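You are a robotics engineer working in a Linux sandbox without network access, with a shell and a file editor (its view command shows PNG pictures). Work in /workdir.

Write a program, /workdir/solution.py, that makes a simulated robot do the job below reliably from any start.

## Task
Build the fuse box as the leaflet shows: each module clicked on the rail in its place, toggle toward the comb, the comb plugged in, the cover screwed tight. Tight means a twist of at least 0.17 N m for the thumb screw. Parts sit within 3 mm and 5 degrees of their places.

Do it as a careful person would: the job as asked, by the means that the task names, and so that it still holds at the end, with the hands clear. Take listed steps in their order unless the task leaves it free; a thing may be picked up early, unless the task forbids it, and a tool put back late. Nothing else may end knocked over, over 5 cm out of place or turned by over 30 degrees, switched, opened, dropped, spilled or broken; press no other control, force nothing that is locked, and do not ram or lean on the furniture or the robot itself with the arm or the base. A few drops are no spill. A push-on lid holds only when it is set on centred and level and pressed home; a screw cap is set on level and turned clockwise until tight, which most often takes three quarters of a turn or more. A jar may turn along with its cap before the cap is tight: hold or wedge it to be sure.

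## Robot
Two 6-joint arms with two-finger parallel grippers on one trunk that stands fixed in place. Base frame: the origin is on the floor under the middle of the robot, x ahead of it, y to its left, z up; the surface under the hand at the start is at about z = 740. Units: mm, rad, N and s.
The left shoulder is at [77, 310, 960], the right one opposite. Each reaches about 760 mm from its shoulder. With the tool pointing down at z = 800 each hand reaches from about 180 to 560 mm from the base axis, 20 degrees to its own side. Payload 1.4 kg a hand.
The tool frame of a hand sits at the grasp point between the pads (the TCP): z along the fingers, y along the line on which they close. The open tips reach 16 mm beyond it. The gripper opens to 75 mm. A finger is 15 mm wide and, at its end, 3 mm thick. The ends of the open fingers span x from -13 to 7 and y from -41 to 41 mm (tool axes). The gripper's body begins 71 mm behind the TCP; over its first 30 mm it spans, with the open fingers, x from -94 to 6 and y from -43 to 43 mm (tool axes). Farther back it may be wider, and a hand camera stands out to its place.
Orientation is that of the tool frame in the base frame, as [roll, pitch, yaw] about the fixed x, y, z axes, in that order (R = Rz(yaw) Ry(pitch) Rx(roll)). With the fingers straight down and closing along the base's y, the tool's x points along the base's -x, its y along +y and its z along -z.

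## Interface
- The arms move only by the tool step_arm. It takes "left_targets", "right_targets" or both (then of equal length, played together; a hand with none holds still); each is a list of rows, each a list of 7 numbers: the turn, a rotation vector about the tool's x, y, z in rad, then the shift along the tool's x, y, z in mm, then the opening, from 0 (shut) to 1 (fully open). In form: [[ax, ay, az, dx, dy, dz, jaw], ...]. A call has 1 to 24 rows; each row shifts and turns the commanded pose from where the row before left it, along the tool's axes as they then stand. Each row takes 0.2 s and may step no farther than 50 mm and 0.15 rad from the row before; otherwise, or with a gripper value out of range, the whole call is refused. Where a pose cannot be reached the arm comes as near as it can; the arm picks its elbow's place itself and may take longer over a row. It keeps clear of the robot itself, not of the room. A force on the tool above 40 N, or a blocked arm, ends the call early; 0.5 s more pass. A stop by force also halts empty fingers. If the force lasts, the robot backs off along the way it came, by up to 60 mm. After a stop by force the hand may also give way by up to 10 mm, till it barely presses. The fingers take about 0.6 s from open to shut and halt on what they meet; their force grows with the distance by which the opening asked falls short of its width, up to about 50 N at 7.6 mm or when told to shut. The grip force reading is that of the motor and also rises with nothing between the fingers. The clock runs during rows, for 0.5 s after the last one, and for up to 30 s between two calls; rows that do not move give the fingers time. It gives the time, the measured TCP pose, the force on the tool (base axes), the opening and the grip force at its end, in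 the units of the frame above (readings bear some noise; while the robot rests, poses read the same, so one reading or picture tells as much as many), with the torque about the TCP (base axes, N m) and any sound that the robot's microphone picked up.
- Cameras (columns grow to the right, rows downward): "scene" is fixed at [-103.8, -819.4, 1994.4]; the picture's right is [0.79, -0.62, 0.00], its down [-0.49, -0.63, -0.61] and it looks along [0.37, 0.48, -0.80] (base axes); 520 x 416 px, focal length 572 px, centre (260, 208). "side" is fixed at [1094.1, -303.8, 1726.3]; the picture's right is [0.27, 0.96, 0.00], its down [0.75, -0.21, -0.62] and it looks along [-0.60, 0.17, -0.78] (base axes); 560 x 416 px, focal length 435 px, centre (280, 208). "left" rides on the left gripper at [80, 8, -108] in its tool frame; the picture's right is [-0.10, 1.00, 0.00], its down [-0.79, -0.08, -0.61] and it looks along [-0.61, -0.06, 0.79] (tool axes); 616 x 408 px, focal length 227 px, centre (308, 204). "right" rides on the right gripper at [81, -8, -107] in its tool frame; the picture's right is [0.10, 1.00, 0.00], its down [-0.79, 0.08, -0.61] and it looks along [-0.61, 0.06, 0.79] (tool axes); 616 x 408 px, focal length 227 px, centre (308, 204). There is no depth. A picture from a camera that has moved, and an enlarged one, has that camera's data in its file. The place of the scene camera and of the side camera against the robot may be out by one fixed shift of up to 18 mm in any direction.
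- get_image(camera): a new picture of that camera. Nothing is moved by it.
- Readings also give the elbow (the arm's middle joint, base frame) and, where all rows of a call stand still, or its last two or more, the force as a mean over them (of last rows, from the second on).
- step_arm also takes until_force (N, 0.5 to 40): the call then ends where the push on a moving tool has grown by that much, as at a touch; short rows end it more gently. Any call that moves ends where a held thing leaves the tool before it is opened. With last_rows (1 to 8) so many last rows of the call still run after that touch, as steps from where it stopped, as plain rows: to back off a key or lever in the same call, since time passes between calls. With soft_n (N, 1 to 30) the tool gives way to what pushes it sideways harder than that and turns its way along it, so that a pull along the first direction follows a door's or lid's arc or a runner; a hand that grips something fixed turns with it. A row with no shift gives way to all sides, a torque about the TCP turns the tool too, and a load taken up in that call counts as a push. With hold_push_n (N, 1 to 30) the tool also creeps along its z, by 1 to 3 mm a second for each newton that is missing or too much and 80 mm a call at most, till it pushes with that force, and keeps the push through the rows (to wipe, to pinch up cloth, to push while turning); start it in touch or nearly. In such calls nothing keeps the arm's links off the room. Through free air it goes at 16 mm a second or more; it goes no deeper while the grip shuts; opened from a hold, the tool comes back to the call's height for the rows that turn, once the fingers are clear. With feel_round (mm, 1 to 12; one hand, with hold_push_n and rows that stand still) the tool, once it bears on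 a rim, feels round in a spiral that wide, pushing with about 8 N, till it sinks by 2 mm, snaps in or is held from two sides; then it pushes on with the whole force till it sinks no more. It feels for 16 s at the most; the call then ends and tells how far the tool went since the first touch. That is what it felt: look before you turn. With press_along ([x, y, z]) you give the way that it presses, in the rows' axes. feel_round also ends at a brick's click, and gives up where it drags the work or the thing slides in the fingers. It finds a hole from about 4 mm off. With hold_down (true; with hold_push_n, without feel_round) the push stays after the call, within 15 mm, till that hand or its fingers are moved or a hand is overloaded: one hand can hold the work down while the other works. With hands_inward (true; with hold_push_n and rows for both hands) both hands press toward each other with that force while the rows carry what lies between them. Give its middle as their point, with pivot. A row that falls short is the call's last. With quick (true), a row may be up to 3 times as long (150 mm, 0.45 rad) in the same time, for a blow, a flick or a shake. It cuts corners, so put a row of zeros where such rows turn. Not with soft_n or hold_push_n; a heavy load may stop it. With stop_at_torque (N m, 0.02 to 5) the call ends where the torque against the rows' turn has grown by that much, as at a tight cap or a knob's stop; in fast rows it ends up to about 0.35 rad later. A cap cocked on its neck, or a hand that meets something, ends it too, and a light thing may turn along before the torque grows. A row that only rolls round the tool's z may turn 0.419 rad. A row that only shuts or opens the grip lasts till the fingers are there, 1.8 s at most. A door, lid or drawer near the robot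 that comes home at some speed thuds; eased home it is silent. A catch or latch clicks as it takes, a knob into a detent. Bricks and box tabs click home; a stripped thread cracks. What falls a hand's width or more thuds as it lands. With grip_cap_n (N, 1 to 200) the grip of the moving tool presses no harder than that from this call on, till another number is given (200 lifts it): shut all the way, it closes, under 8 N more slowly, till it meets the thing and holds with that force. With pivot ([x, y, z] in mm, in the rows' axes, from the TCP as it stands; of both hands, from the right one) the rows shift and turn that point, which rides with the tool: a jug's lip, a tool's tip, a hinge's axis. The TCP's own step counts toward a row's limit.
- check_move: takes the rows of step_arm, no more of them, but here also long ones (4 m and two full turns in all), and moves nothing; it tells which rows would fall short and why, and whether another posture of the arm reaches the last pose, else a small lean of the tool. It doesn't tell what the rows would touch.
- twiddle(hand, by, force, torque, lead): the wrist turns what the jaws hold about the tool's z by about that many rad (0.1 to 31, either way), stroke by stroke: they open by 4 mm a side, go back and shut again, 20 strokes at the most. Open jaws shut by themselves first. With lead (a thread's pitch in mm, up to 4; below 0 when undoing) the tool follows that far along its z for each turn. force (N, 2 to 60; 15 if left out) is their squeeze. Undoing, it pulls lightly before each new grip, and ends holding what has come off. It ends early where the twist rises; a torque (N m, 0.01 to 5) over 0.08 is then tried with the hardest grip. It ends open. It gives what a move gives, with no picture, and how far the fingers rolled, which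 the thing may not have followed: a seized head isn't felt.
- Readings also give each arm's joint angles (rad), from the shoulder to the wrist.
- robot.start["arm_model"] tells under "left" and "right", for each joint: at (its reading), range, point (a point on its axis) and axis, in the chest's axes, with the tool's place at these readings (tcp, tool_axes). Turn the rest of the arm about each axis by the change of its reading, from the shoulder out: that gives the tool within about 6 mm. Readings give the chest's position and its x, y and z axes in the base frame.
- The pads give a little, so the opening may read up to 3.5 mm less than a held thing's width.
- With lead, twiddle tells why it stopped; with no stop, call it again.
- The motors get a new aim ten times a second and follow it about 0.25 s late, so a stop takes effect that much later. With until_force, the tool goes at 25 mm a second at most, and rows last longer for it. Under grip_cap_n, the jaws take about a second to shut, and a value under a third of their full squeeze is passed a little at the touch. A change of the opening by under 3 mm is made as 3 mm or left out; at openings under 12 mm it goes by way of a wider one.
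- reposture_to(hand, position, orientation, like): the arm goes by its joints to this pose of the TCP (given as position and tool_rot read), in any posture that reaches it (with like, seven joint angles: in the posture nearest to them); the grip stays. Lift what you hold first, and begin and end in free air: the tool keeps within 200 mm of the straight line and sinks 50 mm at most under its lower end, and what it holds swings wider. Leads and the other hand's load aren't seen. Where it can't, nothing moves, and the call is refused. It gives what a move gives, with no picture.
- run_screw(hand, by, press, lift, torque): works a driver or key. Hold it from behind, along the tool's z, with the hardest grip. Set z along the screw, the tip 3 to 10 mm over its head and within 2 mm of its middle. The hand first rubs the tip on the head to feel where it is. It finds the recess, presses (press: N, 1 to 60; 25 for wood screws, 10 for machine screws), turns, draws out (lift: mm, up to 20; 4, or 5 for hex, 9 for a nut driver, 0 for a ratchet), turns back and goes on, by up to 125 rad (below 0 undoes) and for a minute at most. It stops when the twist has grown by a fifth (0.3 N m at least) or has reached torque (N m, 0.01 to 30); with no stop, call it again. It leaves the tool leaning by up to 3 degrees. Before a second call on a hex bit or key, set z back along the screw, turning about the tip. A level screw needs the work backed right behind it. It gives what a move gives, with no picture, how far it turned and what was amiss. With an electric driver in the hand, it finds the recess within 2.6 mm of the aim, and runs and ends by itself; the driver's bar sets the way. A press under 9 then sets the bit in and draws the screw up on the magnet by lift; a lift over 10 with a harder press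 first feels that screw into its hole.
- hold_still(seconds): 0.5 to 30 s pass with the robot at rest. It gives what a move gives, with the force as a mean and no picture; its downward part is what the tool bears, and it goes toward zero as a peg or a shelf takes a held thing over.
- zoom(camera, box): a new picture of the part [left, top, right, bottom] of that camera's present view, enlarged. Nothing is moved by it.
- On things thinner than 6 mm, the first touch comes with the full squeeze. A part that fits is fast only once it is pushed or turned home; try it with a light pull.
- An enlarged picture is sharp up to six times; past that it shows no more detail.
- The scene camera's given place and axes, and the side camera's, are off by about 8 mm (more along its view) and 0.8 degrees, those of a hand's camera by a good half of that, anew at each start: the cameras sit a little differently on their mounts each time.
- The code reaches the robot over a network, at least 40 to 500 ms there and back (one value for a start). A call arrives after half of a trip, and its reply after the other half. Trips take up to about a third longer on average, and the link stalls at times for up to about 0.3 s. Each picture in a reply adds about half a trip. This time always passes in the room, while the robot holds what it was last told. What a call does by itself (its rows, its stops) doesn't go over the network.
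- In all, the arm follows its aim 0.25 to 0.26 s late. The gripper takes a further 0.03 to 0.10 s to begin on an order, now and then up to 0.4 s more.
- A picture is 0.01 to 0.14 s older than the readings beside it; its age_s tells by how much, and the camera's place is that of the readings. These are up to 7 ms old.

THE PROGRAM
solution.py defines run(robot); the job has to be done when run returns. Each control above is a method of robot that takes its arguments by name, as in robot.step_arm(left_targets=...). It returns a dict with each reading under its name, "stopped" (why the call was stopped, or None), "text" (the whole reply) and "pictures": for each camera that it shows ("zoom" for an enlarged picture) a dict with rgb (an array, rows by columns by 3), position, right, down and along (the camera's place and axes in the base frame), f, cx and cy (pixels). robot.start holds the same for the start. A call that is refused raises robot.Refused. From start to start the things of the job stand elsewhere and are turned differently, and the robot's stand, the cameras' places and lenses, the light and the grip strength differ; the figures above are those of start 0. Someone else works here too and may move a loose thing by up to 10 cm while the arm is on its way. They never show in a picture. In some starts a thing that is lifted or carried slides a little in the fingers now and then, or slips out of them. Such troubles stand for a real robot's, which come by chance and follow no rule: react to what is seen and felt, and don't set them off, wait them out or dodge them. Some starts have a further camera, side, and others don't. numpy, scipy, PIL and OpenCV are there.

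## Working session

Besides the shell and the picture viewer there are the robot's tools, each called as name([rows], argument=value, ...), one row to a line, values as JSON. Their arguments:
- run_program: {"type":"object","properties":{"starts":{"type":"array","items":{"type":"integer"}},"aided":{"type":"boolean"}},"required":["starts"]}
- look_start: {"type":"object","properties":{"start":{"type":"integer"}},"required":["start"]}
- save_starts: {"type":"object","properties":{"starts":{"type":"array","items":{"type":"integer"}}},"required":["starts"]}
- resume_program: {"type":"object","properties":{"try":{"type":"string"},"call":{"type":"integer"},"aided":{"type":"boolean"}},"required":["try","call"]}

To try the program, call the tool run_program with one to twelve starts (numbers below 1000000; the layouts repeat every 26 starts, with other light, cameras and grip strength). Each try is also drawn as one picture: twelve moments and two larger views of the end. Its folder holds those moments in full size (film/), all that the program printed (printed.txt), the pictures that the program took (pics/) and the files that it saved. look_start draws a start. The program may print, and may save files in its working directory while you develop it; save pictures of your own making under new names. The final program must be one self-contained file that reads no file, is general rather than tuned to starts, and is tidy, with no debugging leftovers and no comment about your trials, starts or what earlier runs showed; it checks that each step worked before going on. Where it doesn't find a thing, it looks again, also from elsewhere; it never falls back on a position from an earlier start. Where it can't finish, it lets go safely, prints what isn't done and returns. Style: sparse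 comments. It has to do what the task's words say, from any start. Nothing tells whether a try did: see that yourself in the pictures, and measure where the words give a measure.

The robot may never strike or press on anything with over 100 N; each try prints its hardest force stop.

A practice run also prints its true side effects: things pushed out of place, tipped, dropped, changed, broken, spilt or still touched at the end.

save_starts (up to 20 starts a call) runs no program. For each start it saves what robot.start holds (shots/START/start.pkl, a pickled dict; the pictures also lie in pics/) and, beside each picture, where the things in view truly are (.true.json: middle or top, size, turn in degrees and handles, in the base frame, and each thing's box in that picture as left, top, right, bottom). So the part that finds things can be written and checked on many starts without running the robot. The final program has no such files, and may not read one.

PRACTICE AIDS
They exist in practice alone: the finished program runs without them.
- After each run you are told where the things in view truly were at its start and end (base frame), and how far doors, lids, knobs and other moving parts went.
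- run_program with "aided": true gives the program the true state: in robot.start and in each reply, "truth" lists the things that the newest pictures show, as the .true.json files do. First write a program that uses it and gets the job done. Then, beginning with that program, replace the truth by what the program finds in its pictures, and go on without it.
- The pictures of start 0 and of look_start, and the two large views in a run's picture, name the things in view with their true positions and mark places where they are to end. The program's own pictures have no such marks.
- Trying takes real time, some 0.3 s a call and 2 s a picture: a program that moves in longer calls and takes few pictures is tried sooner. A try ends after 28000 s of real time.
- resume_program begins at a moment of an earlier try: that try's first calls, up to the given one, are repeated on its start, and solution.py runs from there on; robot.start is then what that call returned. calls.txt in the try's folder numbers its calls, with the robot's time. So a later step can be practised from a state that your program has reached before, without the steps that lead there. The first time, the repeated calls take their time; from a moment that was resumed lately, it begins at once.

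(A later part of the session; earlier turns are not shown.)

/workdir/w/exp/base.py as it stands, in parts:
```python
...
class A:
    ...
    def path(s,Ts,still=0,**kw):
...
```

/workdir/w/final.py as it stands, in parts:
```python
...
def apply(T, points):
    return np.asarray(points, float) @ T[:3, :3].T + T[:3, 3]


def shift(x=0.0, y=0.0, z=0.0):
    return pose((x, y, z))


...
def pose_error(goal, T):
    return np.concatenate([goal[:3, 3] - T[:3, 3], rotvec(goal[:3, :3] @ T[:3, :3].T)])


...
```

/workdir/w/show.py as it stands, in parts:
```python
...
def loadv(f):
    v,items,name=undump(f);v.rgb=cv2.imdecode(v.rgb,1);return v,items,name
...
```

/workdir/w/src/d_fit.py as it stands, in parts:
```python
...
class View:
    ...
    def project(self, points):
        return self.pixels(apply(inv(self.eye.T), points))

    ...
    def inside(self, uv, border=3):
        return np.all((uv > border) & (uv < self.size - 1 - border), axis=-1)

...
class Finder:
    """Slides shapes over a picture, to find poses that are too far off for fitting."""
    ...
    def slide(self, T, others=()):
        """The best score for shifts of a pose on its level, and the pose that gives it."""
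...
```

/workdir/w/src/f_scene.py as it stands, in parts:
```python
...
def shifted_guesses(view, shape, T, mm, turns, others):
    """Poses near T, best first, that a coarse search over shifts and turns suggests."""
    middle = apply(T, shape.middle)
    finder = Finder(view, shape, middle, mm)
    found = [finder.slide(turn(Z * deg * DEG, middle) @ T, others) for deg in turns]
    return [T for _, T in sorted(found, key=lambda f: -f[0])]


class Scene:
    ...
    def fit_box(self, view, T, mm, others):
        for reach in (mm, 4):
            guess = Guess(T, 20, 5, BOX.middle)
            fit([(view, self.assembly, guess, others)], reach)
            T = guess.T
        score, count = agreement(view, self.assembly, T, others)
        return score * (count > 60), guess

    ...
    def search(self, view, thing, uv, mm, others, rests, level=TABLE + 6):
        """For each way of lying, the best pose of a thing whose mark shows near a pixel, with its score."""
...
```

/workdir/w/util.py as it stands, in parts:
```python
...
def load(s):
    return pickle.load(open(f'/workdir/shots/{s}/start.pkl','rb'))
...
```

View /workdir/w/o1.png

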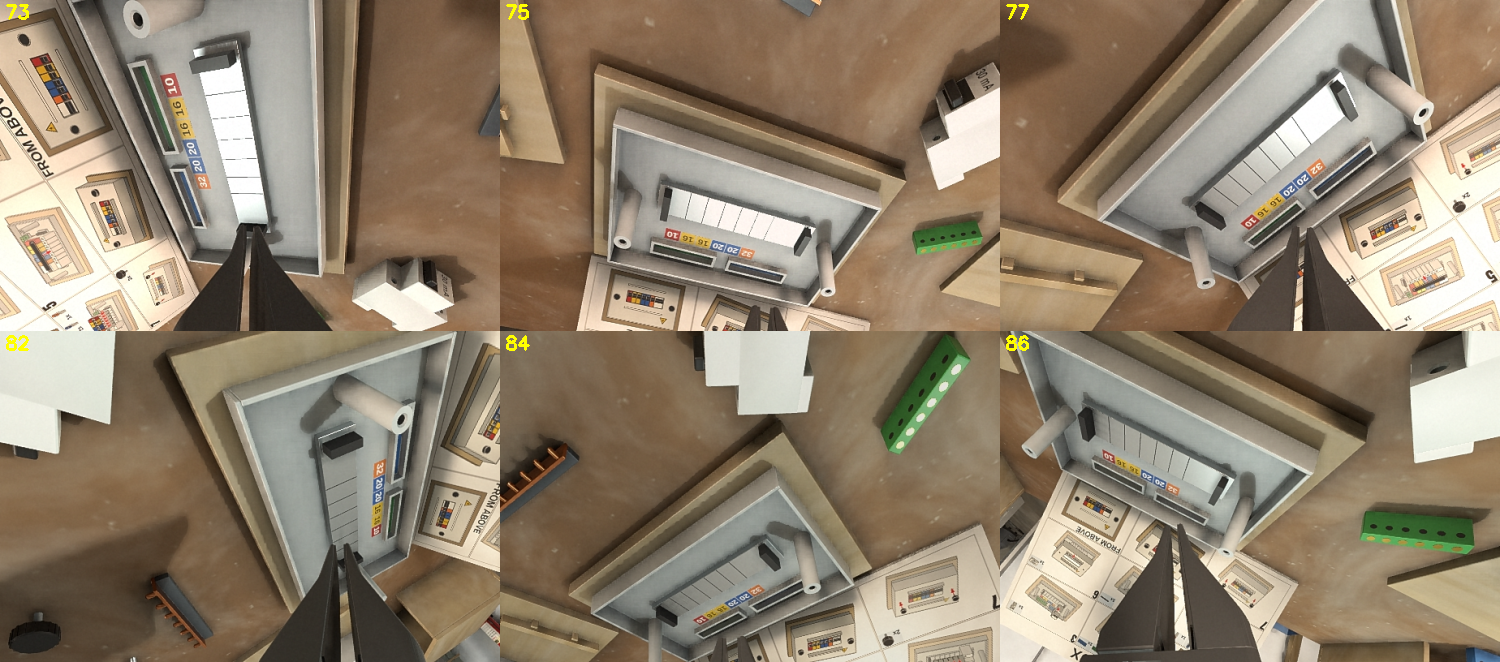

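```bash
cd /workdir/w; python3 show.py 055_start82 19 26 41 82 84 86; cat show.py; cat src/d_fit.py
```

```text
import sys;sys.path[:0]=['/workdir/w/exp']
from harness import *
from util import tile
def loadv(f):
    v,items,name=undump(f);v.rgb=cv2.imdecode(v.rgb,1);return v,items,name
if __name__=='__main__':
    run=glob.glob(f'/workdir/runs/{sys.argv[1]}*')[0];ims=[]
    for n in sys.argv[2:]:
        L=[loadv(f) for f in sorted(glob.glob(f'{run}/v/{int(n):04d}_*'))]
        im=draw(L[0][0],[(s,L[0][0].eye.T@inv(v.eye.T)@T,o) for v,it,_ in L for s,T,o in it],f'{n} '+','.join(x[2] for x in L))
        ims.append(im if len(sys.argv)<4 else cv2.resize(im,(770,510) if len(sys.argv)<7 else (560,371),interpolation=cv2.INTER_AREA))
    cv2.imwrite('/workdir/w/o.png',tile(ims,min(len(ims),2 if len(ims)<5 else 3))[...,::-1])
from c_models import *

# ---------------------------------------------------------------- pictures and model fitting

class Guess:
    """A pose under estimation, with its prior. Without a spread it is held fixed."""

    def __init__(self, T, mm=None, deg=None, about=(0, 0, 0), start=None):
        self.T, self.prior, self.about = (T if start is None else start).copy(), T.copy(), np.array(about, float)
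        self.weight = None
        if mm is not None:
            spread = np.concatenate([np.broadcast_to(mm, 3), np.broadcast_to(deg, 3) * DEG])
            self.weight = np.diag(1 / spread ** 2)

    def centre(self):
        return apply(self.T, self.about)

    def offset(self):
        return np.concatenate([self.centre() - apply(self.prior, self.about), rotvec(self.T[:3, :3] @ self.prior[:3, :3].T)])

    def nudge(self, d):
        self.T = shift(*d[:3]) @ turn(d[3:], self.centre()) @ self.T


def camera_pose(picture):
    R = np.column_stack([picture["right"], picture["down"], picture["along"]]).astype(float)
    u, _, vt = np.linalg.svd(R)
    return pose(picture["position"], u @ vt)


def find_blobs(image, paint):
    u, v, top = chroma(image)
    if paint in ("black", "white"):
        small = cv2.resize(image, None, fx=0.25, fy=0.25, interpolation=cv2.INTER_AREA).clip(0, 255).astype(np.uint8)
        around = cv2.resize(cv2.medianBlur(small, 41), image.shape[1::-1]).astype(np.float32) + 10
        if paint == "black":
            masks = [(top < share * around.max(axis=2)) & (v < tint) for share, tint in ((0.6, 0.12), (0.8, 0.02))]
        else:
            masks = [(image[..., 2] > share * around[..., 2]) & (np.hypot(u, v) < 0.13) for share in (1.0, 1.3)]
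    else:
        pu, pv = PAINTS[paint][:2]
        size = math.hypot(pu, pv)
        share, off = (u * pu + v * pv) / size ** 2, np.abs(u * pv - v * pu) / size
        masks = [(share > least) & (off < 0.04 + 0.14 * share) & (top > 45) for least in (0.55, 0.75)]
    found = []
    for mask in masks:
        mask = cv2.morphologyEx(mask.astype(np.uint8), cv2.MORPH_CLOSE, np.ones((3, 3)))
        _, _, stats, middles = cv2.connectedComponentsWithStats(cv2.morphologyEx(mask, cv2.MORPH_OPEN, np.ones((2, 2))))
        found += [(2 * middle, 4.0 * area) for middle, area in zip(middles[1:], stats[1:, 4]) if area > 10]
    return found


class View:
    """A picture with the estimate of the pose that it was taken from."""

    def __init__(self, picture, eye, gains=1.0):
        self.f, self.c = float(picture["f"]), np.array([picture["cx"], picture["cy"]]) - 0.5
        self.rgb = np.asarray(picture["rgb"])
        self.size = np.array(self.rgb.shape[1::-1])
        self.eye, self.riders = eye, []
        self.balance(gains)

    def balance(self, gains):
        self.gains, self._levels, self._blobs = np.float32(gains), [], {}

    def blobs(self, paint):
        """Patches of a paint: the middle and the area of each, in pixels."""
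        if paint not in self._blobs:
            self._blobs[paint] = find_blobs(self.level(1).astype(np.float32), paint)
        return self._blobs[paint]

    def level(self, k):
        if not self._levels:
            raw = self.rgb.astype(np.float32)
            glare = np.clip(np.maximum((raw.min(axis=2, keepdims=True) - 215) / 30, (raw - 232) / 18), 0, 1)
            raw *= self.gains + glare * (1 - self.gains)
            self._levels.append(cv2.convertScaleAbs(cv2.GaussianBlur(raw, (0, 0), 0.6)))
        while len(self._levels) <= k:
            self._levels.append(cv2.pyrDown(self._levels[-1]))
        return self._levels[k]

    def sample(self, uv, k=0):
        flat = (uv / 2 ** k).reshape(len(uv), -1, 2).astype(np.float32)
        out = cv2.remap(self.level(k), flat, None, cv2.INTER_LINEAR, borderMode=cv2.BORDER_REPLICATE)
        return out.reshape(*uv.shape[:-1], 3).astype(np.float32)

    def pixels(self, local):
        return local[..., :2] / np.maximum(local[..., 2:], 1e-3) * self.f + self.c

    def project(self, points):
        return self.pixels(apply(inv(self.eye.T), points))

    def rays(self, uv):
        uv = np.asarray(uv, float)
        return np.concatenate([(uv - self.c) / self.f, np.ones((*uv.shape[:-1], 1))], axis=-1)

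    def on_level(self, uv, height):
        d = self.rays(uv) @ self.eye.T[:3, :3].T
        return self.eye.T[:3, 3] + d * (height - self.eye.T[2, 3]) / np.minimum(d[..., 2:], -1e-3)

    def scale(self, point):
        """Pixels per mm at a point."""
        return self.f / max(apply(inv(self.eye.T), point)[2], 40.0)

    def inside(self, uv, border=3):
        return np.all((uv > border) & (uv < self.size - 1 - border), axis=-1)

    def hidden(self, local, others):
        """Which points (camera frame) lie behind other shapes."""
        out = np.zeros(len(local), bool)
        if not len(local):
            return out
        C = inv(self.eye.T)
        directions = local / np.linalg.norm(local, axis=1, keepdims=True)
        for shape, T, swell in self.riders + [(s, C @ T, w) for s, T, w in others]:
            middle = apply(T, shape.middle)
            reach, radius = np.linalg.norm(middle), shape.radius + 2 * swell
            near = ~out
            if reach > radius:
                near &= directions @ middle > math.sqrt(reach ** 2 - radius ** 2)
            if near.any():
                back = inv(T)
                out[near] = shape.bulk.cast(back[:3, 3], local[near] @ back[:3, :3].T, swell) > 1
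        return out


class Outline:
    """The points of a shape's edges that a view should show, with the paints on both sides."""

    def __init__(self, view, shape, T, others=(), k=0, most=260):
        M = inv(view.eye.T) @ T
        back = inv(M)
        eye = back[:3, 3]
        a, b, n1, n2 = np.moveaxis(shape.edges, 1, 0)
        front1, front2 = np.sum((eye - a) * n1, axis=1) > 0, np.sum((eye - a) * n2, axis=1) > 0
        smooth = np.sum(n1 * n2, axis=1) > 0.7
        index = np.flatnonzero(np.where(smooth, front1 ^ front2, front1 | front2))
        a, b = a[index], b[index]
        depth = np.maximum(apply(M, (a + b) / 2)[:, 2], 90)
        length = np.linalg.norm((b - a) @ M[:2, :3].T, axis=1) * view.f / depth
        ends = np.cumsum(length)
        spacing = max(3.0 * 2 ** k, ends[-1] / (30 * most))
        at = np.arange(0.5, ends[-1], spacing)
        which = np.searchsorted(ends, at)
        share = 1 - (ends[which] - at) / length[which]
        points = a[which] + share[:, None] * (b - a)[which]
        local = apply(M, points)
        framed = np.flatnonzero((local[:, 2] > 30) & view.inside(view.pixels(local)))
        self.count = 0
        if not len(framed):
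            return
        for budget in (int(2.2 * most), 8 * most):
            keep = framed[np.linspace(0, len(framed) - 1, min(len(framed), budget)).astype(int)]
            keep = keep[shape.cast(eye, points[keep] - eye) < 1 + 0.35 / local[keep, 2]]
            facing = len(keep)
            keep = keep[~view.hidden(local[keep], others)]
            if len(keep) > most / 2 or budget >= len(framed):
                break
        if not len(keep):
            return
        uv = view.pixels(local[keep])
        along = view.pixels(local[keep] + 1e-3 * (b - a)[which[keep]] @ M[:3, :3].T) - uv
        normal = along[:, ::-1] * [1, -1] / (np.linalg.norm(along, axis=1, keepdims=True) + 1e-12)
        side = 2.0 * 2 ** k * normal
        _, paint, faces = shape.cast(eye, view.rays(np.vstack([uv - side, uv + side])) @ back[:3, :3].T, faces=True)
        paint, faces = paint.reshape(2, -1), faces.reshape(2, -1, 3)
        same = paint[0] == paint[1]
        good = ~same | ((np.sum(faces[0] * faces[1], axis=1) < 0.75) & (paint[0] >= 0))
        self.shown = len(keep) / facing
        keep = keep[good]
        self.count = len(keep)
        self.mm = (np.linalg.norm(b - a, axis=1) / (length + 1e-9))[which[keep]] * spacing * max(1.0, len(framed) / budget)
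        self.points, self.uv, self.normal, self.paint = points[keep], uv[good], normal[good], paint[:, good]
        self.edge, self.share = index[which[keep]], share[keep]
        lit = (faces[1] - faces[0])[good] @ T[2, :3]
        self.lighter = np.where(same[good] & (np.abs(lit) > 0.6), np.sign(lit), 0)
        black = (self.paint == PAINT["black"]).astype(int)
        self.lighter = np.where(same[good], self.lighter, black[0] - black[1])

    def measure(self, view, k, reach):
        """Edges found along each normal: their offsets in pixels and how well each fits."""
        step = 2 ** k
        s = np.arange(-reach - 2, reach + 3) * step
        line = self.uv[:, None] + s[None, :, None] * self.normal[:, None]
        along = 1.3 * step * (self.normal[:, ::-1] * [1, -1])[:, None]
        before, on, after = view.sample(line - along, k), view.sample(line, k), view.sample(line + along, k)
        colour = (before + on + after) / 3
        rise = colour[:, 2:] - colour[:, :-2]
        noise = 5 + 0.045 * colour[:, 1:-1].mean(axis=2)
        across = np.sqrt(np.mean(rise ** 2, axis=2) + 2 * np.var(rise, axis=2))
        lengthwise = np.sqrt(np.mean((after - before)[:, 2:-2] ** 2, axis=2))
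        left, mid, right = across[:, :-2], across[:, 1:-1], across[:, 2:]
        self.offsets = s[2:-2] + step * np.clip(0.5 * (left - right) / np.minimum(left - 2 * mid + right, -1e-3), -0.5, 0.5)
        fit = ((mid >= left) & (mid > right)) * mid ** 2 / (mid ** 2 + noise[:, 1:-1] ** 2 + 2 * lengthwise ** 2)
        fit *= np.where(rise[:, 1:-1].sum(axis=2) * self.lighter[:, None] < 0, 0.35, 1.0)
        sides = colour[:, :-4], colour[:, 4:]
        for own, other in ((0, 1), (1, 0)):
            paint = np.where(self.paint[own] < 0, ANY, self.paint[own])[:, None]
            fit *= 0.2 + 0.8 * likeness(sides[own], paint)
            tinted = (self.paint[other] != self.paint[own])[:, None] & (PAINT_TABLE[paint, 2] > 0)
            fit *= np.where(tinted, 1 - 0.5 * likeness(sides[other], paint), 1.0)
        self.fits = fit * view.inside(line[:, 2:-2], 1)

    def scores(self, view, point):
        """How well each point lies on an edge of the picture, given a point at the shape's distance."""
        self.measure(view, 0, 3)
        return np.max(self.fits * np.exp(-0.5 * (self.offsets / max(1.1, 0.35 * view.scale(point))) ** 2), axis=1)


def edge_slopes(view, outline, world):
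    """Change of each edge offset (pixels) with a shift of its point in the base frame."""
    local = apply(inv(view.eye.T), world)
    n = outline.normal
    slope = np.column_stack([n, -np.sum(n * local[:, :2], axis=1) / local[:, 2]]) * view.f / local[:, 2:]
    return slope @ view.eye.T[:3, :3].T


def fit(sights, mm, least=0.0):
    """Adjusts the poses of shapes and cameras so that model edges meet picture edges.

    sights: (view, shape, guess, shapes in the way); mm: how far off the edges may be at first."""
    free = list({id(g): g for view, _, guess, _ in sights for g in (guess, view.eye) if g.weight is not None}.values())
    column = {id(g): slice(6 * i, 6 * i + 6) for i, g in enumerate(free)}
    scales = [view.scale(apply(guess.T, shape.middle)) for view, shape, guess, _ in sights]
    information = np.zeros((6 * len(free),) * 2)
    while True:
        last = mm * max(scales) < 3.5 or mm <= least
        terms = []
        for (view, shape, guess, others), scale in zip(sights, scales):
            pixels = max(mm * scale, 2.0)
            k = int(np.clip(math.ceil(math.log2(pixels / 9)), 0, 2))
            outline = Outline(view, shape, guess.T, others, k, 260 + 4 * len(shape.solids))
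            if outline.count < 4:
                continue
            outline.measure(view, k, min(14, math.ceil(pixels / 2 ** k) + 1))
            world = apply(guess.T, outline.points)
            slope = edge_slopes(view, outline, world)
            J = np.zeros((outline.count, 6 * len(free)))
            for g, sign in ((guess, 1), (view.eye, -1)):
                if g.weight is not None:
                    J[:, column[id(g)]] = sign * np.hstack([slope, np.cross(world - g.centre(), slope)])
            terms.append((outline, J, pixels, 2 ** k))
        prior, pull = np.zeros_like(information), np.zeros(6 * len(free))
        for g in free:
            prior[column[id(g)], column[id(g)]] = g.weight
            pull[column[id(g)]] = -g.weight @ g.offset()
        d = np.zeros(6 * len(free))
        for share in (0.6, 0.6, 0.45, 0.45, 0.33, 0.33, 0.25, 0.25):
            information, target = prior.copy(), pull.copy()
            for outline, J, pixels, step in terms:
                width = max(share * pixels, 0.6 * step)
                w = outline.fits * np.exp(-0.5 * ((outline.offsets - (J @ d)[:, None]) / width) ** 2)
                total = w.sum(axis=1) + 1e-9
                weight = total / (total + 0.2) / (2 * width + 0.3) ** 2
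                information += J.T @ (J * weight[:, None])
                target += J.T @ (weight * (w * outline.offsets).sum(axis=1) / total)
            d = np.linalg.solve(information, target)
        for g in free:
            g.nudge(d[column[id(g)]])
        if last:
            break
        mm *= 0.45
    if free:
        covariance = np.linalg.inv(information)
        for g in free:
            g.covariance = covariance[column[id(g)], column[id(g)]]


def speck(view, T):
    """How clearly something small and light shows where the top of a screw's knob should be."""
    grid = np.moveaxis(np.mgrid[-18:18.1:0.5, -18:18.1:0.5, 0:1][..., 0], 0, -1)
    radius, top = np.linalg.norm(grid, axis=-1), apply(T, grid + SCREW.high[2] * Z)
    uv, inner = view.project(top), radius < 7.5
    if (unit(view.eye.T[:3, 3] - T[:3, 3]) @ T[:3, 2] < 0.7 or not view.inside(uv[inner]).all()
            or view.hidden(apply(inv(view.eye.T), top[inner][::20]), []).any()):
        return 0.0
    light = np.where(radius < 10, view.sample(uv).min(axis=-1), 255).astype(np.uint8)
    specks = cv2.morphologyEx(light, cv2.MORPH_TOPHAT, cv2.getStructuringElement(cv2.MORPH_ELLIPSE, (15, 15)))
    return np.percentile(specks[inner], 95) / (np.median(light[inner]) + 20.0)


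def copper(view, outline):
    """How well the picture's colour agrees where an outline has copper beside it; a half where it has hardly any."""
    if not outline.count:
        return 0.5
    beside = np.array([outline.uv - 2 * outline.normal, outline.uv + 2 * outline.normal])[outline.paint == PAINT["copper"]]
    return float(likeness(view.sample(beside), np.array(PAINT["copper"])).mean()) if len(beside) > 20 else 0.5


def agreement(view, shape, T, others=()):
    """How well a view shows a shape at a pose (0 to 1), and on how many edge points that rests."""
    outline = Outline(view, shape, T, others)
    if outline.count < 6:
        return 0.0, 0
    score = float(outline.scores(view, apply(T, shape.middle)).mean())
    if shape is SCREW and score > 0.2:  # one that stands on its head has the same outline from above
        score *= float(np.interp(speck(view, T), (0.17, 0.36), (1.0, 0.35)))
    if shape is COMB:  # any dark strip passes for its handle
        score *= float(np.interp(copper(view, outline), (0.1, 0.4), (0.35, 1.0)))
    return score, outline.count


def evidence(view, shape, T, others):
    """The length of a shape's edges that a view bears out, less a charge for the rest."""
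    outline = Outline(view, shape, T, others, most=900)
    return outline.count and (outline.scores(view, apply(T, shape.middle)) - 0.15) @ outline.mm


class Finder:
    """Slides shapes over a picture, to find poses that are too far off for fitting."""

    BINS = 8

    def __init__(self, view, shape, middle, mm):
        scale = view.scale(middle)
        self.view, self.shape, self.mm = view, shape, mm
        self.k = k = int(np.clip(round(math.log2(scale * np.clip(max(shape.radius / 24, mm / 25), 0.9, 4.5))), 0, 3))
        image, pad = view.level(k), (1.5 * shape.radius + mm) * scale / 2 ** k + 8
        centre, size = view.project(middle) / 2 ** k, np.array(image.shape[1::-1])
        self.corner = np.clip(centre - pad, 0, size - 8).astype(int)
        (left, top), (right, bottom) = self.corner, np.clip(centre + pad, self.corner + 8, size).astype(int)
        self.image = image[top:bottom, left:right].astype(np.float32)
        gx, gy = cv2.Sobel(self.image, -1, 1, 0, scale=0.25), cv2.Sobel(self.image, -1, 0, 1, scale=0.25)
        xx, yy, xy = (gx * gx).mean(axis=2), (gy * gy).mean(axis=2), (gx * gy).mean(axis=2)
        power = xx + yy + (8 + 0.06 * self.image.mean(axis=2)) ** 2
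        self.edges = []
        for a in np.arange(self.BINS) * math.pi / self.BINS:
            c, s = math.cos(a), math.sin(a)
            response = ((c * c * xx + s * s * yy + 2 * c * s * xy) / power) ** 3
            self.edges.append(cv2.GaussianBlur(response.astype(np.float32), (0, 0), 0.9))
        self.paints = {}

    def paint_map(self, paint):
        if paint not in self.paints:
            self.paints[paint] = likeness(self.image, np.array(paint)).astype(np.float32)
        return self.paints[paint]

    @staticmethod
    def gather(image, uv, reach, blank):
        """Sum of an image over points, for every shift within reach."""
        low, high = uv.min(axis=0) - reach, uv.max(axis=0) + reach + 1
        M = np.float32([[1, 0, -low[0]], [0, 1, -low[1]]])
        part = cv2.warpAffine(image, M, tuple(int(v) for v in high - low), flags=cv2.INTER_NEAREST, borderValue=blank)
        windows = np.lib.stride_tricks.sliding_window_view(part, (2 * reach + 1,) * 2)
        at = uv - low - reach
        return windows[at[:, 1], at[:, 0]].sum(axis=0)

    def slide(self, T, others=()):
        """The best score for shifts of a pose on its level, and the pose that gives it."""
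        view, shape, step = self.view, self.shape, 2 ** self.k
        outline = Outline(view, shape, T, others, self.k, most=130)
        if outline.count < 8:
            return 0.0, T
        middle = apply(T, shape.middle)
        reach = int(min(60, self.mm * view.scale(middle) / step + 1))
        uv = outline.uv / step - self.corner
        bins = np.round(np.arctan2(outline.normal[:, 1], outline.normal[:, 0]) / math.pi * self.BINS).astype(int) % self.BINS
        cells = np.round(uv).astype(int)
        edges = sum(self.gather(self.edges[b], cells[bins == b], reach, 0.15) for b in np.unique(bins)) / outline.count
        paints = outline.paint.ravel()
        sides = np.round(np.vstack([uv - 2 * outline.normal, uv + 2 * outline.normal])).astype(int)
        opposite = outline.paint[::-1].ravel()
        colour, total = 0.0, 1e-9
        for paint in np.unique(paints[(paints >= 0) & (paints != ANY)]):
            own, beside = paints == paint, (opposite == paint) & (paints < 0)
            weight = math.sqrt(own.sum())
            agree = self.gather(self.paint_map(paint), sides[own], reach, 0.3) / own.sum()
            if beside.any():
                agree = agree - 0.5 * self.gather(self.paint_map(paint), sides[beside], reach, 0.3) / own.sum()
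            colour, total = colour + weight * agree, total + weight
        score = edges * (0.25 + np.maximum(colour / total, 0))
        row, col = np.unravel_index(score.argmax(), score.shape)
        moved = view.on_level(view.project(middle) + (np.array([col, row]) - reach) * step, middle[2])
        return float(score[row, col]), shift(*moved - middle) @ T
```

View /workdir/w/o.png

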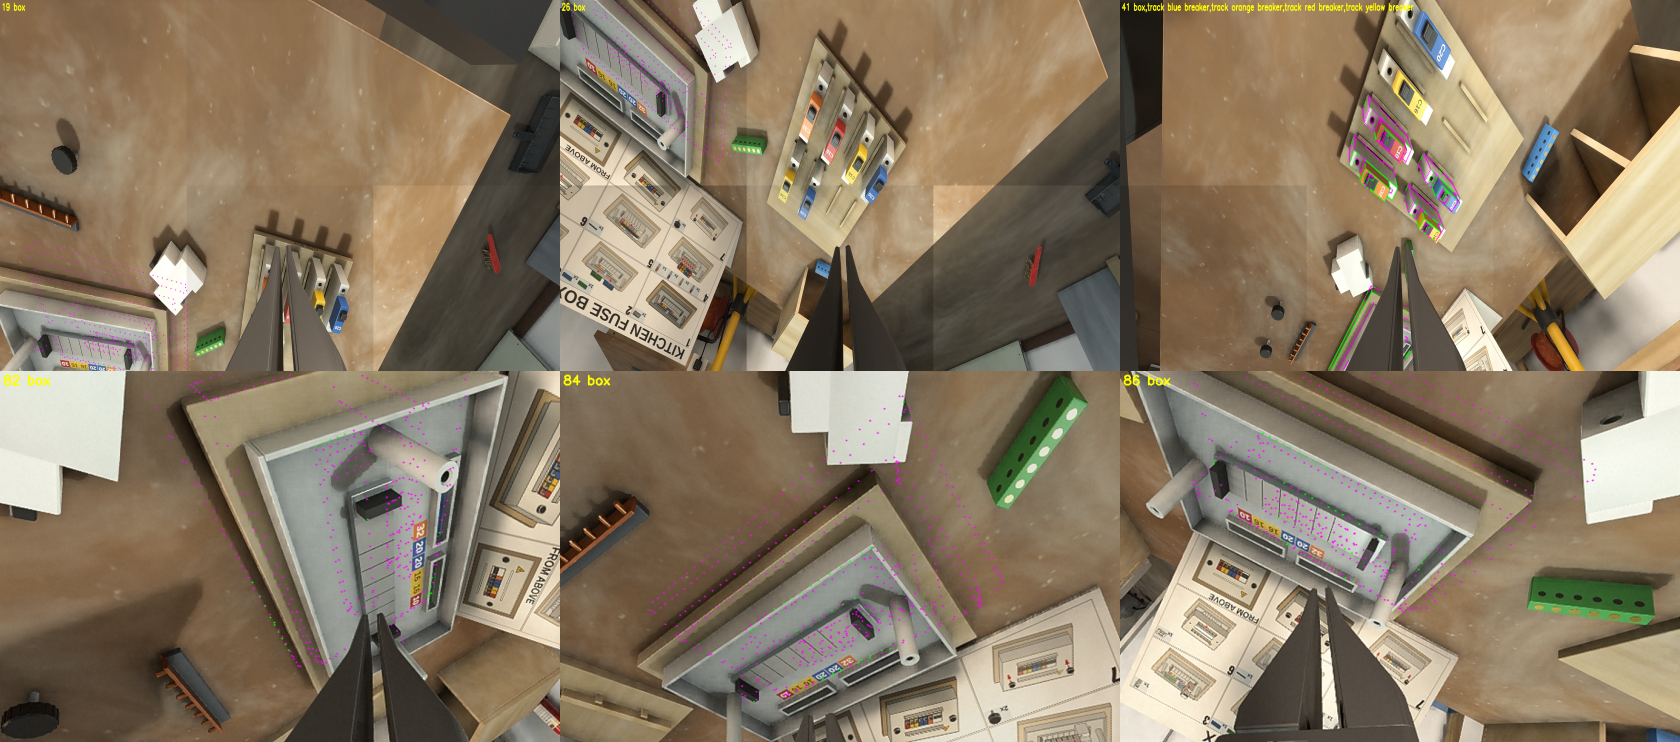

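```bash
cd /workdir/runs; python3 - <<'E'
import glob,re
for f in sorted(glob.glob('0[45]*_start*/log.txt')):
    L=[]
    for l in open(f):
        if 'STATE survey' in l: break
        L.append(l)
    else: continue
    if not any('detect box' in l for l in L): continue
    seen={'left':[], 'right':[]};ns=0
    for l in L:
        m=re.search(r'box (left|right) ([\d.]+) off \[(.*)\]',l)
        if m:
            v=list(map(float,m.group(3).split()));seen[m.group(1)].append((float(m.group(2)),round((v[0]**2+v[1]**2)**.5)))
        ns+='box not seen' in l
    bad=min(sum(s>0.47 for s,_ in seen[a]) for a in seen)
    big=max((o for a in seen for _,o in seen[a]),default=0)
    if bad<3 or big>45: print(f[:14],ns,seen)
E
ls -d 0[45]*_start*/log.txt | wc -l; sed -n 275,355p /workdir/w/src/f_scene.py; sed -n 1,200p /workdir/w/src/e_arm.py | grep -n "def " 
```

```text
89

    def fit_resting(self, view, thing, T, mm, others):
        """Fits a thing that may lean, and takes it to lie flat unless that fits worse."""
        shape, eye, score = thing.shape, view.eye.T[:3, 3], 0.0
        if thing in self.parts:
            free = Guess(self.dropped(thing, T, eye), (15, 15, 4), (5, 5, 12), shape.middle)
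            fit([(view, shape, free, others)], mm)
            score, T, mm = agreement(view, shape, free.T, others)[0] - self.sinking(thing, free.T), free.T, 3
        flat = thing.flattened(T)
        if flat is not None:
            bound = Guess(self.dropped(thing, flat, eye), (15, 15, 2.5), (0.6, 0.6, 12), shape.middle)
            fit([(view, shape, bound, others)], mm)
            flat_score = agreement(view, shape, bound.T, others)[0] - self.sinking(thing, bound.T)
            if flat_score > score - 0.04:
                return flat_score, bound.T
        return score, T

    def fit_leaning(self, view, thing, T, others):
        """Fits a part closely; where it shows poorly, also tries whether it leans on an edge."""
        found = [self.fit_resting(view, thing, T, 3, others)]
        if found[0][0] < 0.55 and thing in self.parts and np.ptp(self.ground(apply(T, thing.shape.corners))) > 0:
            for axis in T[:3, :3].T[np.abs(T[2, :3]) < 0.7]:
                for deg in (-13, 13):
                    score, leaning = self.fit_resting(view, thing, turn(axis * deg * DEG, apply(T, thing.shape.middle)) @ T, 5, others)
                    found.append((score - 0.04, leaning))
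        return max(found, key=lambda f: f[0])

    def track(self, view, thing, mm=6.0):
        """Corrects the pose of a resting thing. Returns whether the view shows it there."""
        others = self.solids([thing], 1.0)
        if edge_on(view, thing.shape, thing.T):
            return True
        tries = [thing.T] + (shifted_guesses(view, thing.shape, thing.T, mm, (0, -10, 10), others)[:2] if mm > 6 else [])
        score, T = max((self.fit_resting(view, thing, T, min(mm, 5), others) for T in tries), key=lambda f: f[0])
        if thing is self.cover:
            score, T = self.fit_resting(view, thing, T, 5, others)
        score, T = self.fit_leaning(view, thing, T, others)
        if x := lengthwise(view, thing.shape, T, others):
            score, T = self.fit_resting(view, thing, T @ shift(x=x), 3, others)
        if thing.is_reversed(view, T, others):
            score, T = self.fit_resting(view, thing, T @ thing.twin, 3, others)
        print("track", thing.name, round(score, 2), pose_error(T, thing.T)[:3], "z", round(apply(T, thing.shape.corners)[:, 2].min(), 1))
        if score > thing.clarity:
            thing.T = T
        return score > thing.clarity

    def track_around(self, view, thing):
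        """Corrects the poses of whatever lies close to a thing."""
        for near in self.boards + self.parts:
            if near is not thing and near.T is not None and self.place_of(near) is near.T:
                if clearance([(near.shape, near.T)], [(thing.shape, thing.T)], 35) < 35:
                    others, shape = self.solids([near], 1.0), near.shape
                    guess = Guess(near.T, (8, 8, 4), (0.4, 0.4, 2), np.clip(apply(inv(near.T), thing.middle), shape.low, shape.high))
                    fit([(view, shape, guess, others)], 11)
                    score, count = agreement(view, shape, guess.T, others)
                    print("around", near.name, score, count, agreement(view, shape, near.T, others)[0], guess.offset()[:3])
                    snap(view, [(shape, guess.T, others)], "around " + near.name)
                    if count > 40 and score > max(0.28, agreement(view, shape, near.T, others)[0] + 0.05):
                        near.T = levelled(guess.T) if near in self.boards else guess.T
                        if near in self.parts:
                            self.put_on_ground(near)

    def see_held(self, view):
        """Corrects the pose of the part in the fingers."""
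        arm = view.arm
        shape, own, others = arm.part.shape, copy.copy(view), [(self.assembly, inv(arm.T) @ self.box.T, 0.0)]
        own.eye = Guess(arm.mount)
        if edge_on(own, shape, arm.grasp):
            return
        before = agreement(own, shape, arm.grasp, others)[0]
        found, by_handle = [(before + 0.035, arm.grasp)], shape is COMB and abs(arm.grasp[1, 1]) > 0.9

        def attempt(T, mm, penalty):
            for reach in (mm, 2):
                guess = Guess(T, (mm, 0.7, mm), (1.5, 1.5 * mm, 1.5), apply(inv(T), (0, 0, 6)))
                if shape is SCREW:  # too little of it shows to tell its distance
                    ray = unit(guess.centre() - arm.mount[:3, 3])
                    guess.weight[:3, :3] += np.outer(ray, ray) / 0.25 ** 2
                if by_handle:  # seen from above, its height and lean do not show
                    guess.weight[:3, :3] += np.outer(T[:3, 2], T[:3, 2]) / 0.01 ** 2
                    guess.weight[3:, 3:] += T[:3, :2] @ T[:3, :2].T / (0.01 * DEG) ** 2
5:def pose_error(goal, T):
22:    def __init__(self, robot, name):
37:    def read(self, reply):
45:    def update(self, told, q):
53:    def resync(self, aim):
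61:    def look(self, points=None, border=12.0, most=4.0):
75:    def scan(self):
81:    def picture(self, box=None):
91:    def view(self, picture):
97:    def aim_view(self, view):
102:    def q(self):
106:    def T(self):
109:    def send(self, aims, still=0, **options):
134:    def aim_for(self, q, way):
139:    def strain(self, q, force):
143:    def bearing(self, q):
146:    def learn(self, way, before, rate):
156:    def follow(self, path, free=True, **options):
171:    def trim(self, goal, weights, point):
194:    def nearest(self, T, point=(0, 0, 0)):
197:    def settle(self, goal, across=0.7, height=1.2, deg=0.8, point=(0, 0, 0), tries=5):Traceback (most recent call last):
  File "<stdin>", line 13, in <module>
ValueError: could not convert string to float: '0.7]'
```

```bash
cd /workdir/runs; python3 - <<'E'
import glob,re
n=0
for f in sorted(glob.glob('0[45]*_start*/log.txt')):
    L=[]
    for l in open(f):
        if 'STATE survey' in l: break
        L.append(l)
    else: continue
    if not any('detect box' in l for l in L): continue
    n+=1
    seen={'left':[], 'right':[]};ns=0
    for l in L:
        m=re.search(r'box (left|right) ([\d.]+) off \[([^\]]*)\]',l)
        if m:
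            v=list(map(float,m.group(3).split()));seen[m.group(1)].append((float(m.group(2)),round((v[0]**2+v[1]**2)**.5)))
        ns+='box not seen' in l
    bad=min(sum(s>0.47 for s,_ in seen[a]) for a in seen)
    big=max((o for a in seen for _,o in seen[a]),default=0)
    if bad<3 or big>45: print(f[:14],ns,seen)
print(n)
E
sed -n 20,108p /workdir/w/src/e_arm.py
```

```text
042_start9/log 0 {'left': [(0.54, 12), (0.55, 3), (0.58, 2), (0.58, 9), (0.56, 2)], 'right': [(0.62, 49), (0.6, 3), (0.62, 1), (0.63, 1), (0.63, 4), (0.63, 3)]}
043_start20/lo 0 {'left': [(0.45, 3), (0.45, 4), (0.47, 3), (0.5, 7), (0.52, 8), (0.43, 4)], 'right': [(0.48, 8), (0.56, 4), (0.55, 1), (0.55, 1), (0.55, 3), (0.58, 1)]}
043_start8/log 5 {'left': [(0.39, 32), (0.59, 39), (0.61, 6), (0.55, 28), (0.56, 43), (0.61, 26), (0.53, 100), (0.6, 90)], 'right': [(0.59, 10), (0.6, 3), (0.62, 2), (0.62, 70), (0.61, 6), (0.64, 1), (0.63, 1), (0.61, 2), (0.62, 0), (0.64, 5), (0.62, 6), (0.59, 3), (0.61, 3), (0.58, 1)]}
044_start9/log 0 {'left': [(0.54, 13), (0.54, 2), (0.57, 1), (0.59, 8), (0.56, 4)], 'right': [(0.62, 48), (0.61, 3), (0.63, 1), (0.63, 1), (0.62, 4), (0.64, 2)]}
047_start30/lo 10 {'left': [(0.44, 46), (0.57, 8)], 'right': [(0.61, 8), (0.62, 6), (0.62, 1), (0.53, 5), (0.59, 1), (0.61, 2)]}
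047_start35/lo 0 {'left': [(0.64, 15), (0.65, 2), (0.64, 1), (0.65, 6), (0.64, 3)], 'right': [(0.62, 47), (0.62, 2), (0.63, 2), (0.64, 2), (0.64, 4), (0.62, 4)]}
055_start82/lo 11 {'left': [(0.44, 69)], 'right': [(0.56, 9), (0.53, 6), (0.54, 1), (0.53, 4), (0.54, 2), (0.53, 1)]}
83
    CHOICES = [np.flatnonzero(c) for c in itertools.product((0, 1), repeat=6)][1:]

    def __init__(self, robot, name):
        self.robot, self.name, self.sign = robot, name, 1 if name == "left" else -1
        start = robot.start
        self.kin = Kinematics(start["arm_model"][name], np.array(start["chest position"]))
        self.offset, self.slack = np.zeros(6), np.zeros(6)
        self.lead = self.LEAD.copy()
        self.part = self.grasp = self.pinch = self.motors = None
        self.held_width, self.heard, self.mishaps = 0.0, "", 0
        self.read(start)
        self.aim, self.jaw = self.motors.copy(), self.width
        picture = start["pictures"][name]
        self.lens, self.frame = picture["f"], np.array(np.shape(picture["rgb"])[1::-1], float)
        self.mount = self.told_mount = inv(self.kin.forward(self.motors)) @ camera_pose(picture)
        self.gains = np.ones(3)

    def read(self, reply):
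        n = self.name
        told = pose(reply[n + "_position"], Rotation.from_euler("xyz", reply[n + "_tool_rot"]).as_matrix())
        self.update(told, self.kin.angles(reply[n + "_joint angles"]))
        self.reply, self.width = reply, float(reply[n + "_grip_width"])
        self.heard += "".join(line for line in reply.get("text", "").splitlines() if line.startswith("heard"))
        self.force = np.array(reply.get(n + "_mean force") or reply[n + "_ft_force"], float)

    def update(self, told, q):
        w = np.repeat([1 / 0.2, 1000], 3)
        J = self.kin.jacobian(q) * w[:, None]
        q = q + np.linalg.solve(J.T @ J + 1e6 * np.eye(6), J.T @ (w * pose_error(told, self.kin.forward(q))))
        if self.motors is not None:
            self.slack = np.clip(self.slack - (q - self.motors), -self.SLACK, self.SLACK)
        self.motors = q

    def resync(self, aim):
        """Gives the motors a known aim, since the sum of many rows drifts and a stop changes it."""
        T = self.kin.forward(aim)
        with contextlib.suppress(self.robot.Refused):
            self.read(self.robot.reposture_to(hand=self.name, position=T[:3, 3].tolist(), like=self.kin.readings(aim),
                                              orientation=Rotation.from_matrix(T[:3, :3]).as_euler("xyz").tolist()))
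        self.aim = aim

    def look(self, points=None, border=12.0, most=4.0):
        """A picture from the hand camera, enlarged to just hold the given points."""
        box = None
        if points is not None:
            local = apply(inv(self.T @ self.mount), points)
            local[:, 2] = np.maximum(local[:, 2], 40)
            uv, pad = local[:, :2] / local[:, 2:] * self.lens + self.frame / 2, border * self.lens / local[:, 2:]
            low, high = np.maximum((uv - pad).min(axis=0), 0), np.minimum((uv + pad).max(axis=0), self.frame)
            share = max(((high - low) / self.frame).max(), 1 / most)
            if share < 0.9:
                corner = np.clip((low + high - share * self.frame) / 2, 0, (1 - share) * self.frame)
                box = [*corner, *(corner + share * self.frame)]
        return self.view(self.picture(box))

    def scan(self):
        """The upper two thirds of the hand camera's view, pieced together from enlarged pictures."""
        w, h = self.frame / 3
        tiles = [[self.picture([x * w, y * h, (x + 1) * w, (y + 1) * h]) for x in range(3)] for y in range(2)]
        return self.view(dict(tiles[0][0], rgb=np.vstack([np.hstack([tile["rgb"] for tile in row]) for row in tiles])))

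    def picture(self, box=None):
        if box is None:
            picture = self.robot.get_image(camera=self.name)["pictures"][self.name]
        else:
            picture = self.robot.zoom(camera=self.name, box=[float(v) for v in box])["pictures"]["zoom"]
        told = camera_pose(picture)
        self.told_mount = blend(self.told_mount, inv(self.kin.forward(self.motors)) @ told, 0.3)
        self.update(told @ inv(self.told_mount), self.motors)
        return picture

    def view(self, picture):
        view = View(picture, Guess(self.T @ self.mount), self.gains)
        view.arm, view.joints = self, self.motors + self.slack
        view.riders = [(shape, inv(self.mount), 1.2) for shape in (fingers(self.width), PALM)]
        return view

    def aim_view(self, view):
        """Brings an earlier view up to the present calibration."""
        view.eye.T = self.kin.forward(view.joints + self.offset) @ self.mount

    @property
    def q(self):
        return self.motors + self.offset + self.slack

    @property
    def T(self):
        return self.kin.forward(self.q)
```

```bash
cd /workdir/w; cat > exp/wide.py <<'E'
import sys;sys.path[:0]=['/workdir/w/exp','/workdir/w']
from harness import *
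from show import loadv
class F: start=pickle.load(open('/workdir/shots/0/start.pkl','rb'))
S=Job(F).scene
for run in sys.argv[1:]:
    for f in sorted(glob.glob(f'/workdir/runs/{run}/v/00[0-8]*_box.pkl')):
        v,items,name=loadv(f);T=items[0][1]
        if not v.inside(v.project(apply(T,BOX.middle)),-50): continue
        t=time.time()
        a=max([S.fit_box(v,U,12,[]) for U in shifted_guesses(v,BOX,T,60,(0,-4,4),[])[:2]+[T]],key=lambda f:f[0])
        t1=time.time()
        finder=Finder(v,BOX,apply(T,BOX.middle),50)
        found=sorted((finder.slide(shift(*d)@T,[]) for d in itertools.product((-60,0,60),(-60,0,60),(-25,0,25))),key=lambda f:-f[0])
        fits=[S.fit_box(v,U,12,[]) for _,U in found[:4]]
        b=max(fits,key=lambda f:f[0])
        print(f[14:],round(a[0],2),pose_error(a[1].T,T)[:3],'| wide',[round(f[0],2) for f in fits],pose_error(b[1].T,T)[:3],round(t1-t,1),round(time.time()-t1,1))
E
python3 exp/wide.py 055_start82 047_start30 043_start8
```

```text
055_start82/v/0019_box.pkl 0.23 [ 95.  -77.7  -4.2] | wide [0.14, 0.13, 0.17, 0.13] [26.7 15.3 25.7] 0.4 0.5
055_start82/v/0026_box.pkl 0.23 [ 80.4 -51.2   7.4] | wide [0.41, 0.35, 0.19, 0.17] [ 35.4 -26.3  42.8] 0.4 0.4
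055_start82/v/0041_box.pkl 0.45 [-3.3 -3.2  4.5] | wide [0.56, 0.45, 0.43, 0.45] [-18.   28.2  34.8] 0.4 0.4
055_start82/v/0049_box.pkl 0.52 [-0.5 -0.2  0.4] | wide [0.53, 0.52, 0.31, 0.28] [-0.1 -0.   0. ] 0.3 0.3
055_start82/v/0056_box.pkl 0.54 [ 0.  0. -0.] | wide [0.54, 0.54, 0.54, 0.54] [-0. -0.  0.] 0.4 0.4
055_start82/v/0071_box.pkl 0.53 [ 0. -0. -0.] | wide [0.53, 0.53, 0.53, 0.53] [-0.  0.  0.] 0.3 0.4
055_start82/v/0073_box.pkl 0.55 [-0. -0.  0.] | wide [0.55, 0.54, 0.4, 0.32] [-0. -0.  0.] 0.2 0.4
055_start82/v/0075_box.pkl 0.53 [-0. -0.  0.] | wide [0.53, 0.53, 0.53, 0.53] [ 0. -0. -0.] 0.3 0.4
055_start82/v/0077_box.pkl 0.55 [-0. -0.  0.] | wide [0.55, 0.54, 0.54, 0.54] [-0. -0.  0.] 0.2 0.4
055_start82/v/0082_box.pkl 0.18 [ 37.5 -64.    0.1] | wide [0.32, 0.18, 0.15, 0.18] [  8.  -36.5  30.1] 0.2 0.4
055_start82/v/0084_box.pkl 0.21 [ 83.7 -88.4 -16.4] | wide [0.18, 0.54, 0.18, 0.18] [ 13.9 -37.4  38.2] 0.3 0.4
055_start82/v/0086_box.pkl 0.2 [ 49.2 -40.7   3. ] | wide [0.23, 0.56, 0.2, 0.23] [ 10.8 -25.   31.7] 0.2 0.4
047_start30/v/0018_box.pkl 0.34 [ 20.1 -16.4  41.8] | wide [0.26, 0.18, 0.21, 0.23] [ 24.6 -29.2  27.8] 0.4 0.4
047_start30/v/0025_box.pkl 0.61 [-12.8   3.9  12.8] | wide [0.61, 0.61, 0.62, 0.61] [-12.8   3.8  12.7] 0.4 0.4
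047_start30/v/0040_box.pkl 0.57 [-0.  0.  0.] | wide [0.44, 0.48, 0.57, 0.41] [ 0.   0.1 -0. ] 0.4 0.4
047_start30/v/0048_box.pkl 0.54 [ 0. -0.  0.] | wide [0.52, 0.54, 0.54, 0.54] [-0. -0.  0.] 0.3 0.4
047_start30/v/0055_box.pkl 0.59 [-0. -0.  0.] | wide [0.59, 0.59, 0.59, 0.59] [-0. -0.  0.] 0.4 0.5
047_start30/v/0070_box.pkl 0.61 [-0. -0.  0.] | wide [0.61, 0.6, 0.61, 0.61] [ 0.   0.  -0.1] 0.4 0.4
047_start30/v/0072_box.pkl 0.61 [ 0.  0. -0.] | wide [0.59, 0.37, 0.6, 0.32] [-0. -0.  0.] 0.3 0.4
047_start30/v/0074_box.pkl 0.63 [-0. -0.  0.] | wide [0.62, 0.62, 0.62, 0.62] [-0.  0.  0.] 0.3 0.5
047_start30/v/0076_box.pkl 0.62 [ 0.  0. -0.] | wide [0.62, 0.62, 0.29, 0.62] [ 0.  0. -0.] 0.2 0.5
047_start30/v/0081_box.pkl 0.26 [ 19.1 -54.4  20.3] | wide [0.15, 0.26, 0.61, 0.29] [  9.1 -27.5  30.2] 0.3 0.4
047_start30/v/0083_box.pkl 0.21 [ 59.2 -81.9   2.6] | wide [0.59, 0.3, 0.59, 0.18] [ 12.6 -36.   37.2] 0.3 0.4
047_start30/v/0085_box.pkl 0.23 [ 28.6 -35.6  16.9] | wide [0.63, 0.23, 0.62, 0.22] [ 10.6 -24.4  31.5] 0.3 0.4
043_start8/v/0018_box.pkl 0.55 [ 0.1 -0.  -0.1] | wide [0.56, 0.36, 0.35, 0.35] [0. 0. 0.] 0.5 0.5
043_start8/v/0025_box.pkl 0.22 [-111.1   34.    21. ] | wide [0.54, 0.53, 0.52, 0.31] [-103.   -28.9    9. ] 0.5 0.5
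043_start8/v/0040_box.pkl 0.56 [-0.3  0.3  0.5] | wide [0.56, 0.55, 0.42, 0.41] [-0.3  0.3  0.5] 0.4 0.4
043_start8/v/0048_box.pkl 0.62 [-0.1 -0.1  0.1] | wide [0.63, 0.62, 0.62, 0.63] [-0.2 -0.2  0.2] 0.4 0.5
043_start8/v/0055_box.pkl 0.62 [ 0.  0. -0.] | wide [0.62, 0.62, 0.61, 0.61] [ 0.  0. -0.] 0.5 0.5
043_start8/v/0070_box.pkl 0.62 [ 0.  0. -0.] | wide [0.61, 0.63, 0.62, 0.43] [ 0.1 -0.  -0.1] 0.4 0.4
043_start8/v/0072_box.pkl 0.59 [-0.  0.  0.] | wide [0.39, 0.59, 0.43, 0.32] [-0.  0.  0.] 0.3 0.5
043_start8/v/0074_box.pkl 0.61 [-0. -0.  0.] | wide [0.6, 0.61, 0.6, 0.6] [-0. -0.  0.] 0.3 0.5
043_start8/v/0076_box.pkl 0.61 [-0.  0.  0.] | wide [0.61, 0.6, 0.22, 0.35] [-0.  0.  0.] 0.3 0.5
043_start8/v/0081_box.pkl 0.57 [-8.9  9.7 16.6] | wide [0.58, 0.43, 0.25, 0.34] [-8.9  9.7 16.6] 0.3 0.5
043_start8/v/0083_box.pkl 0.6 [ 0. -0. -0.] | wide [0.6, 0.59, 0.59, 0.59] [ 0. -0. -0.] 0.3 0.5
043_start8/v/0085_box.pkl 0.61 [-0. -0. -0.] | wide [0.61, 0.33, 0.32, 0.61] [-0. -0.  0.] 0.3 0.5
```

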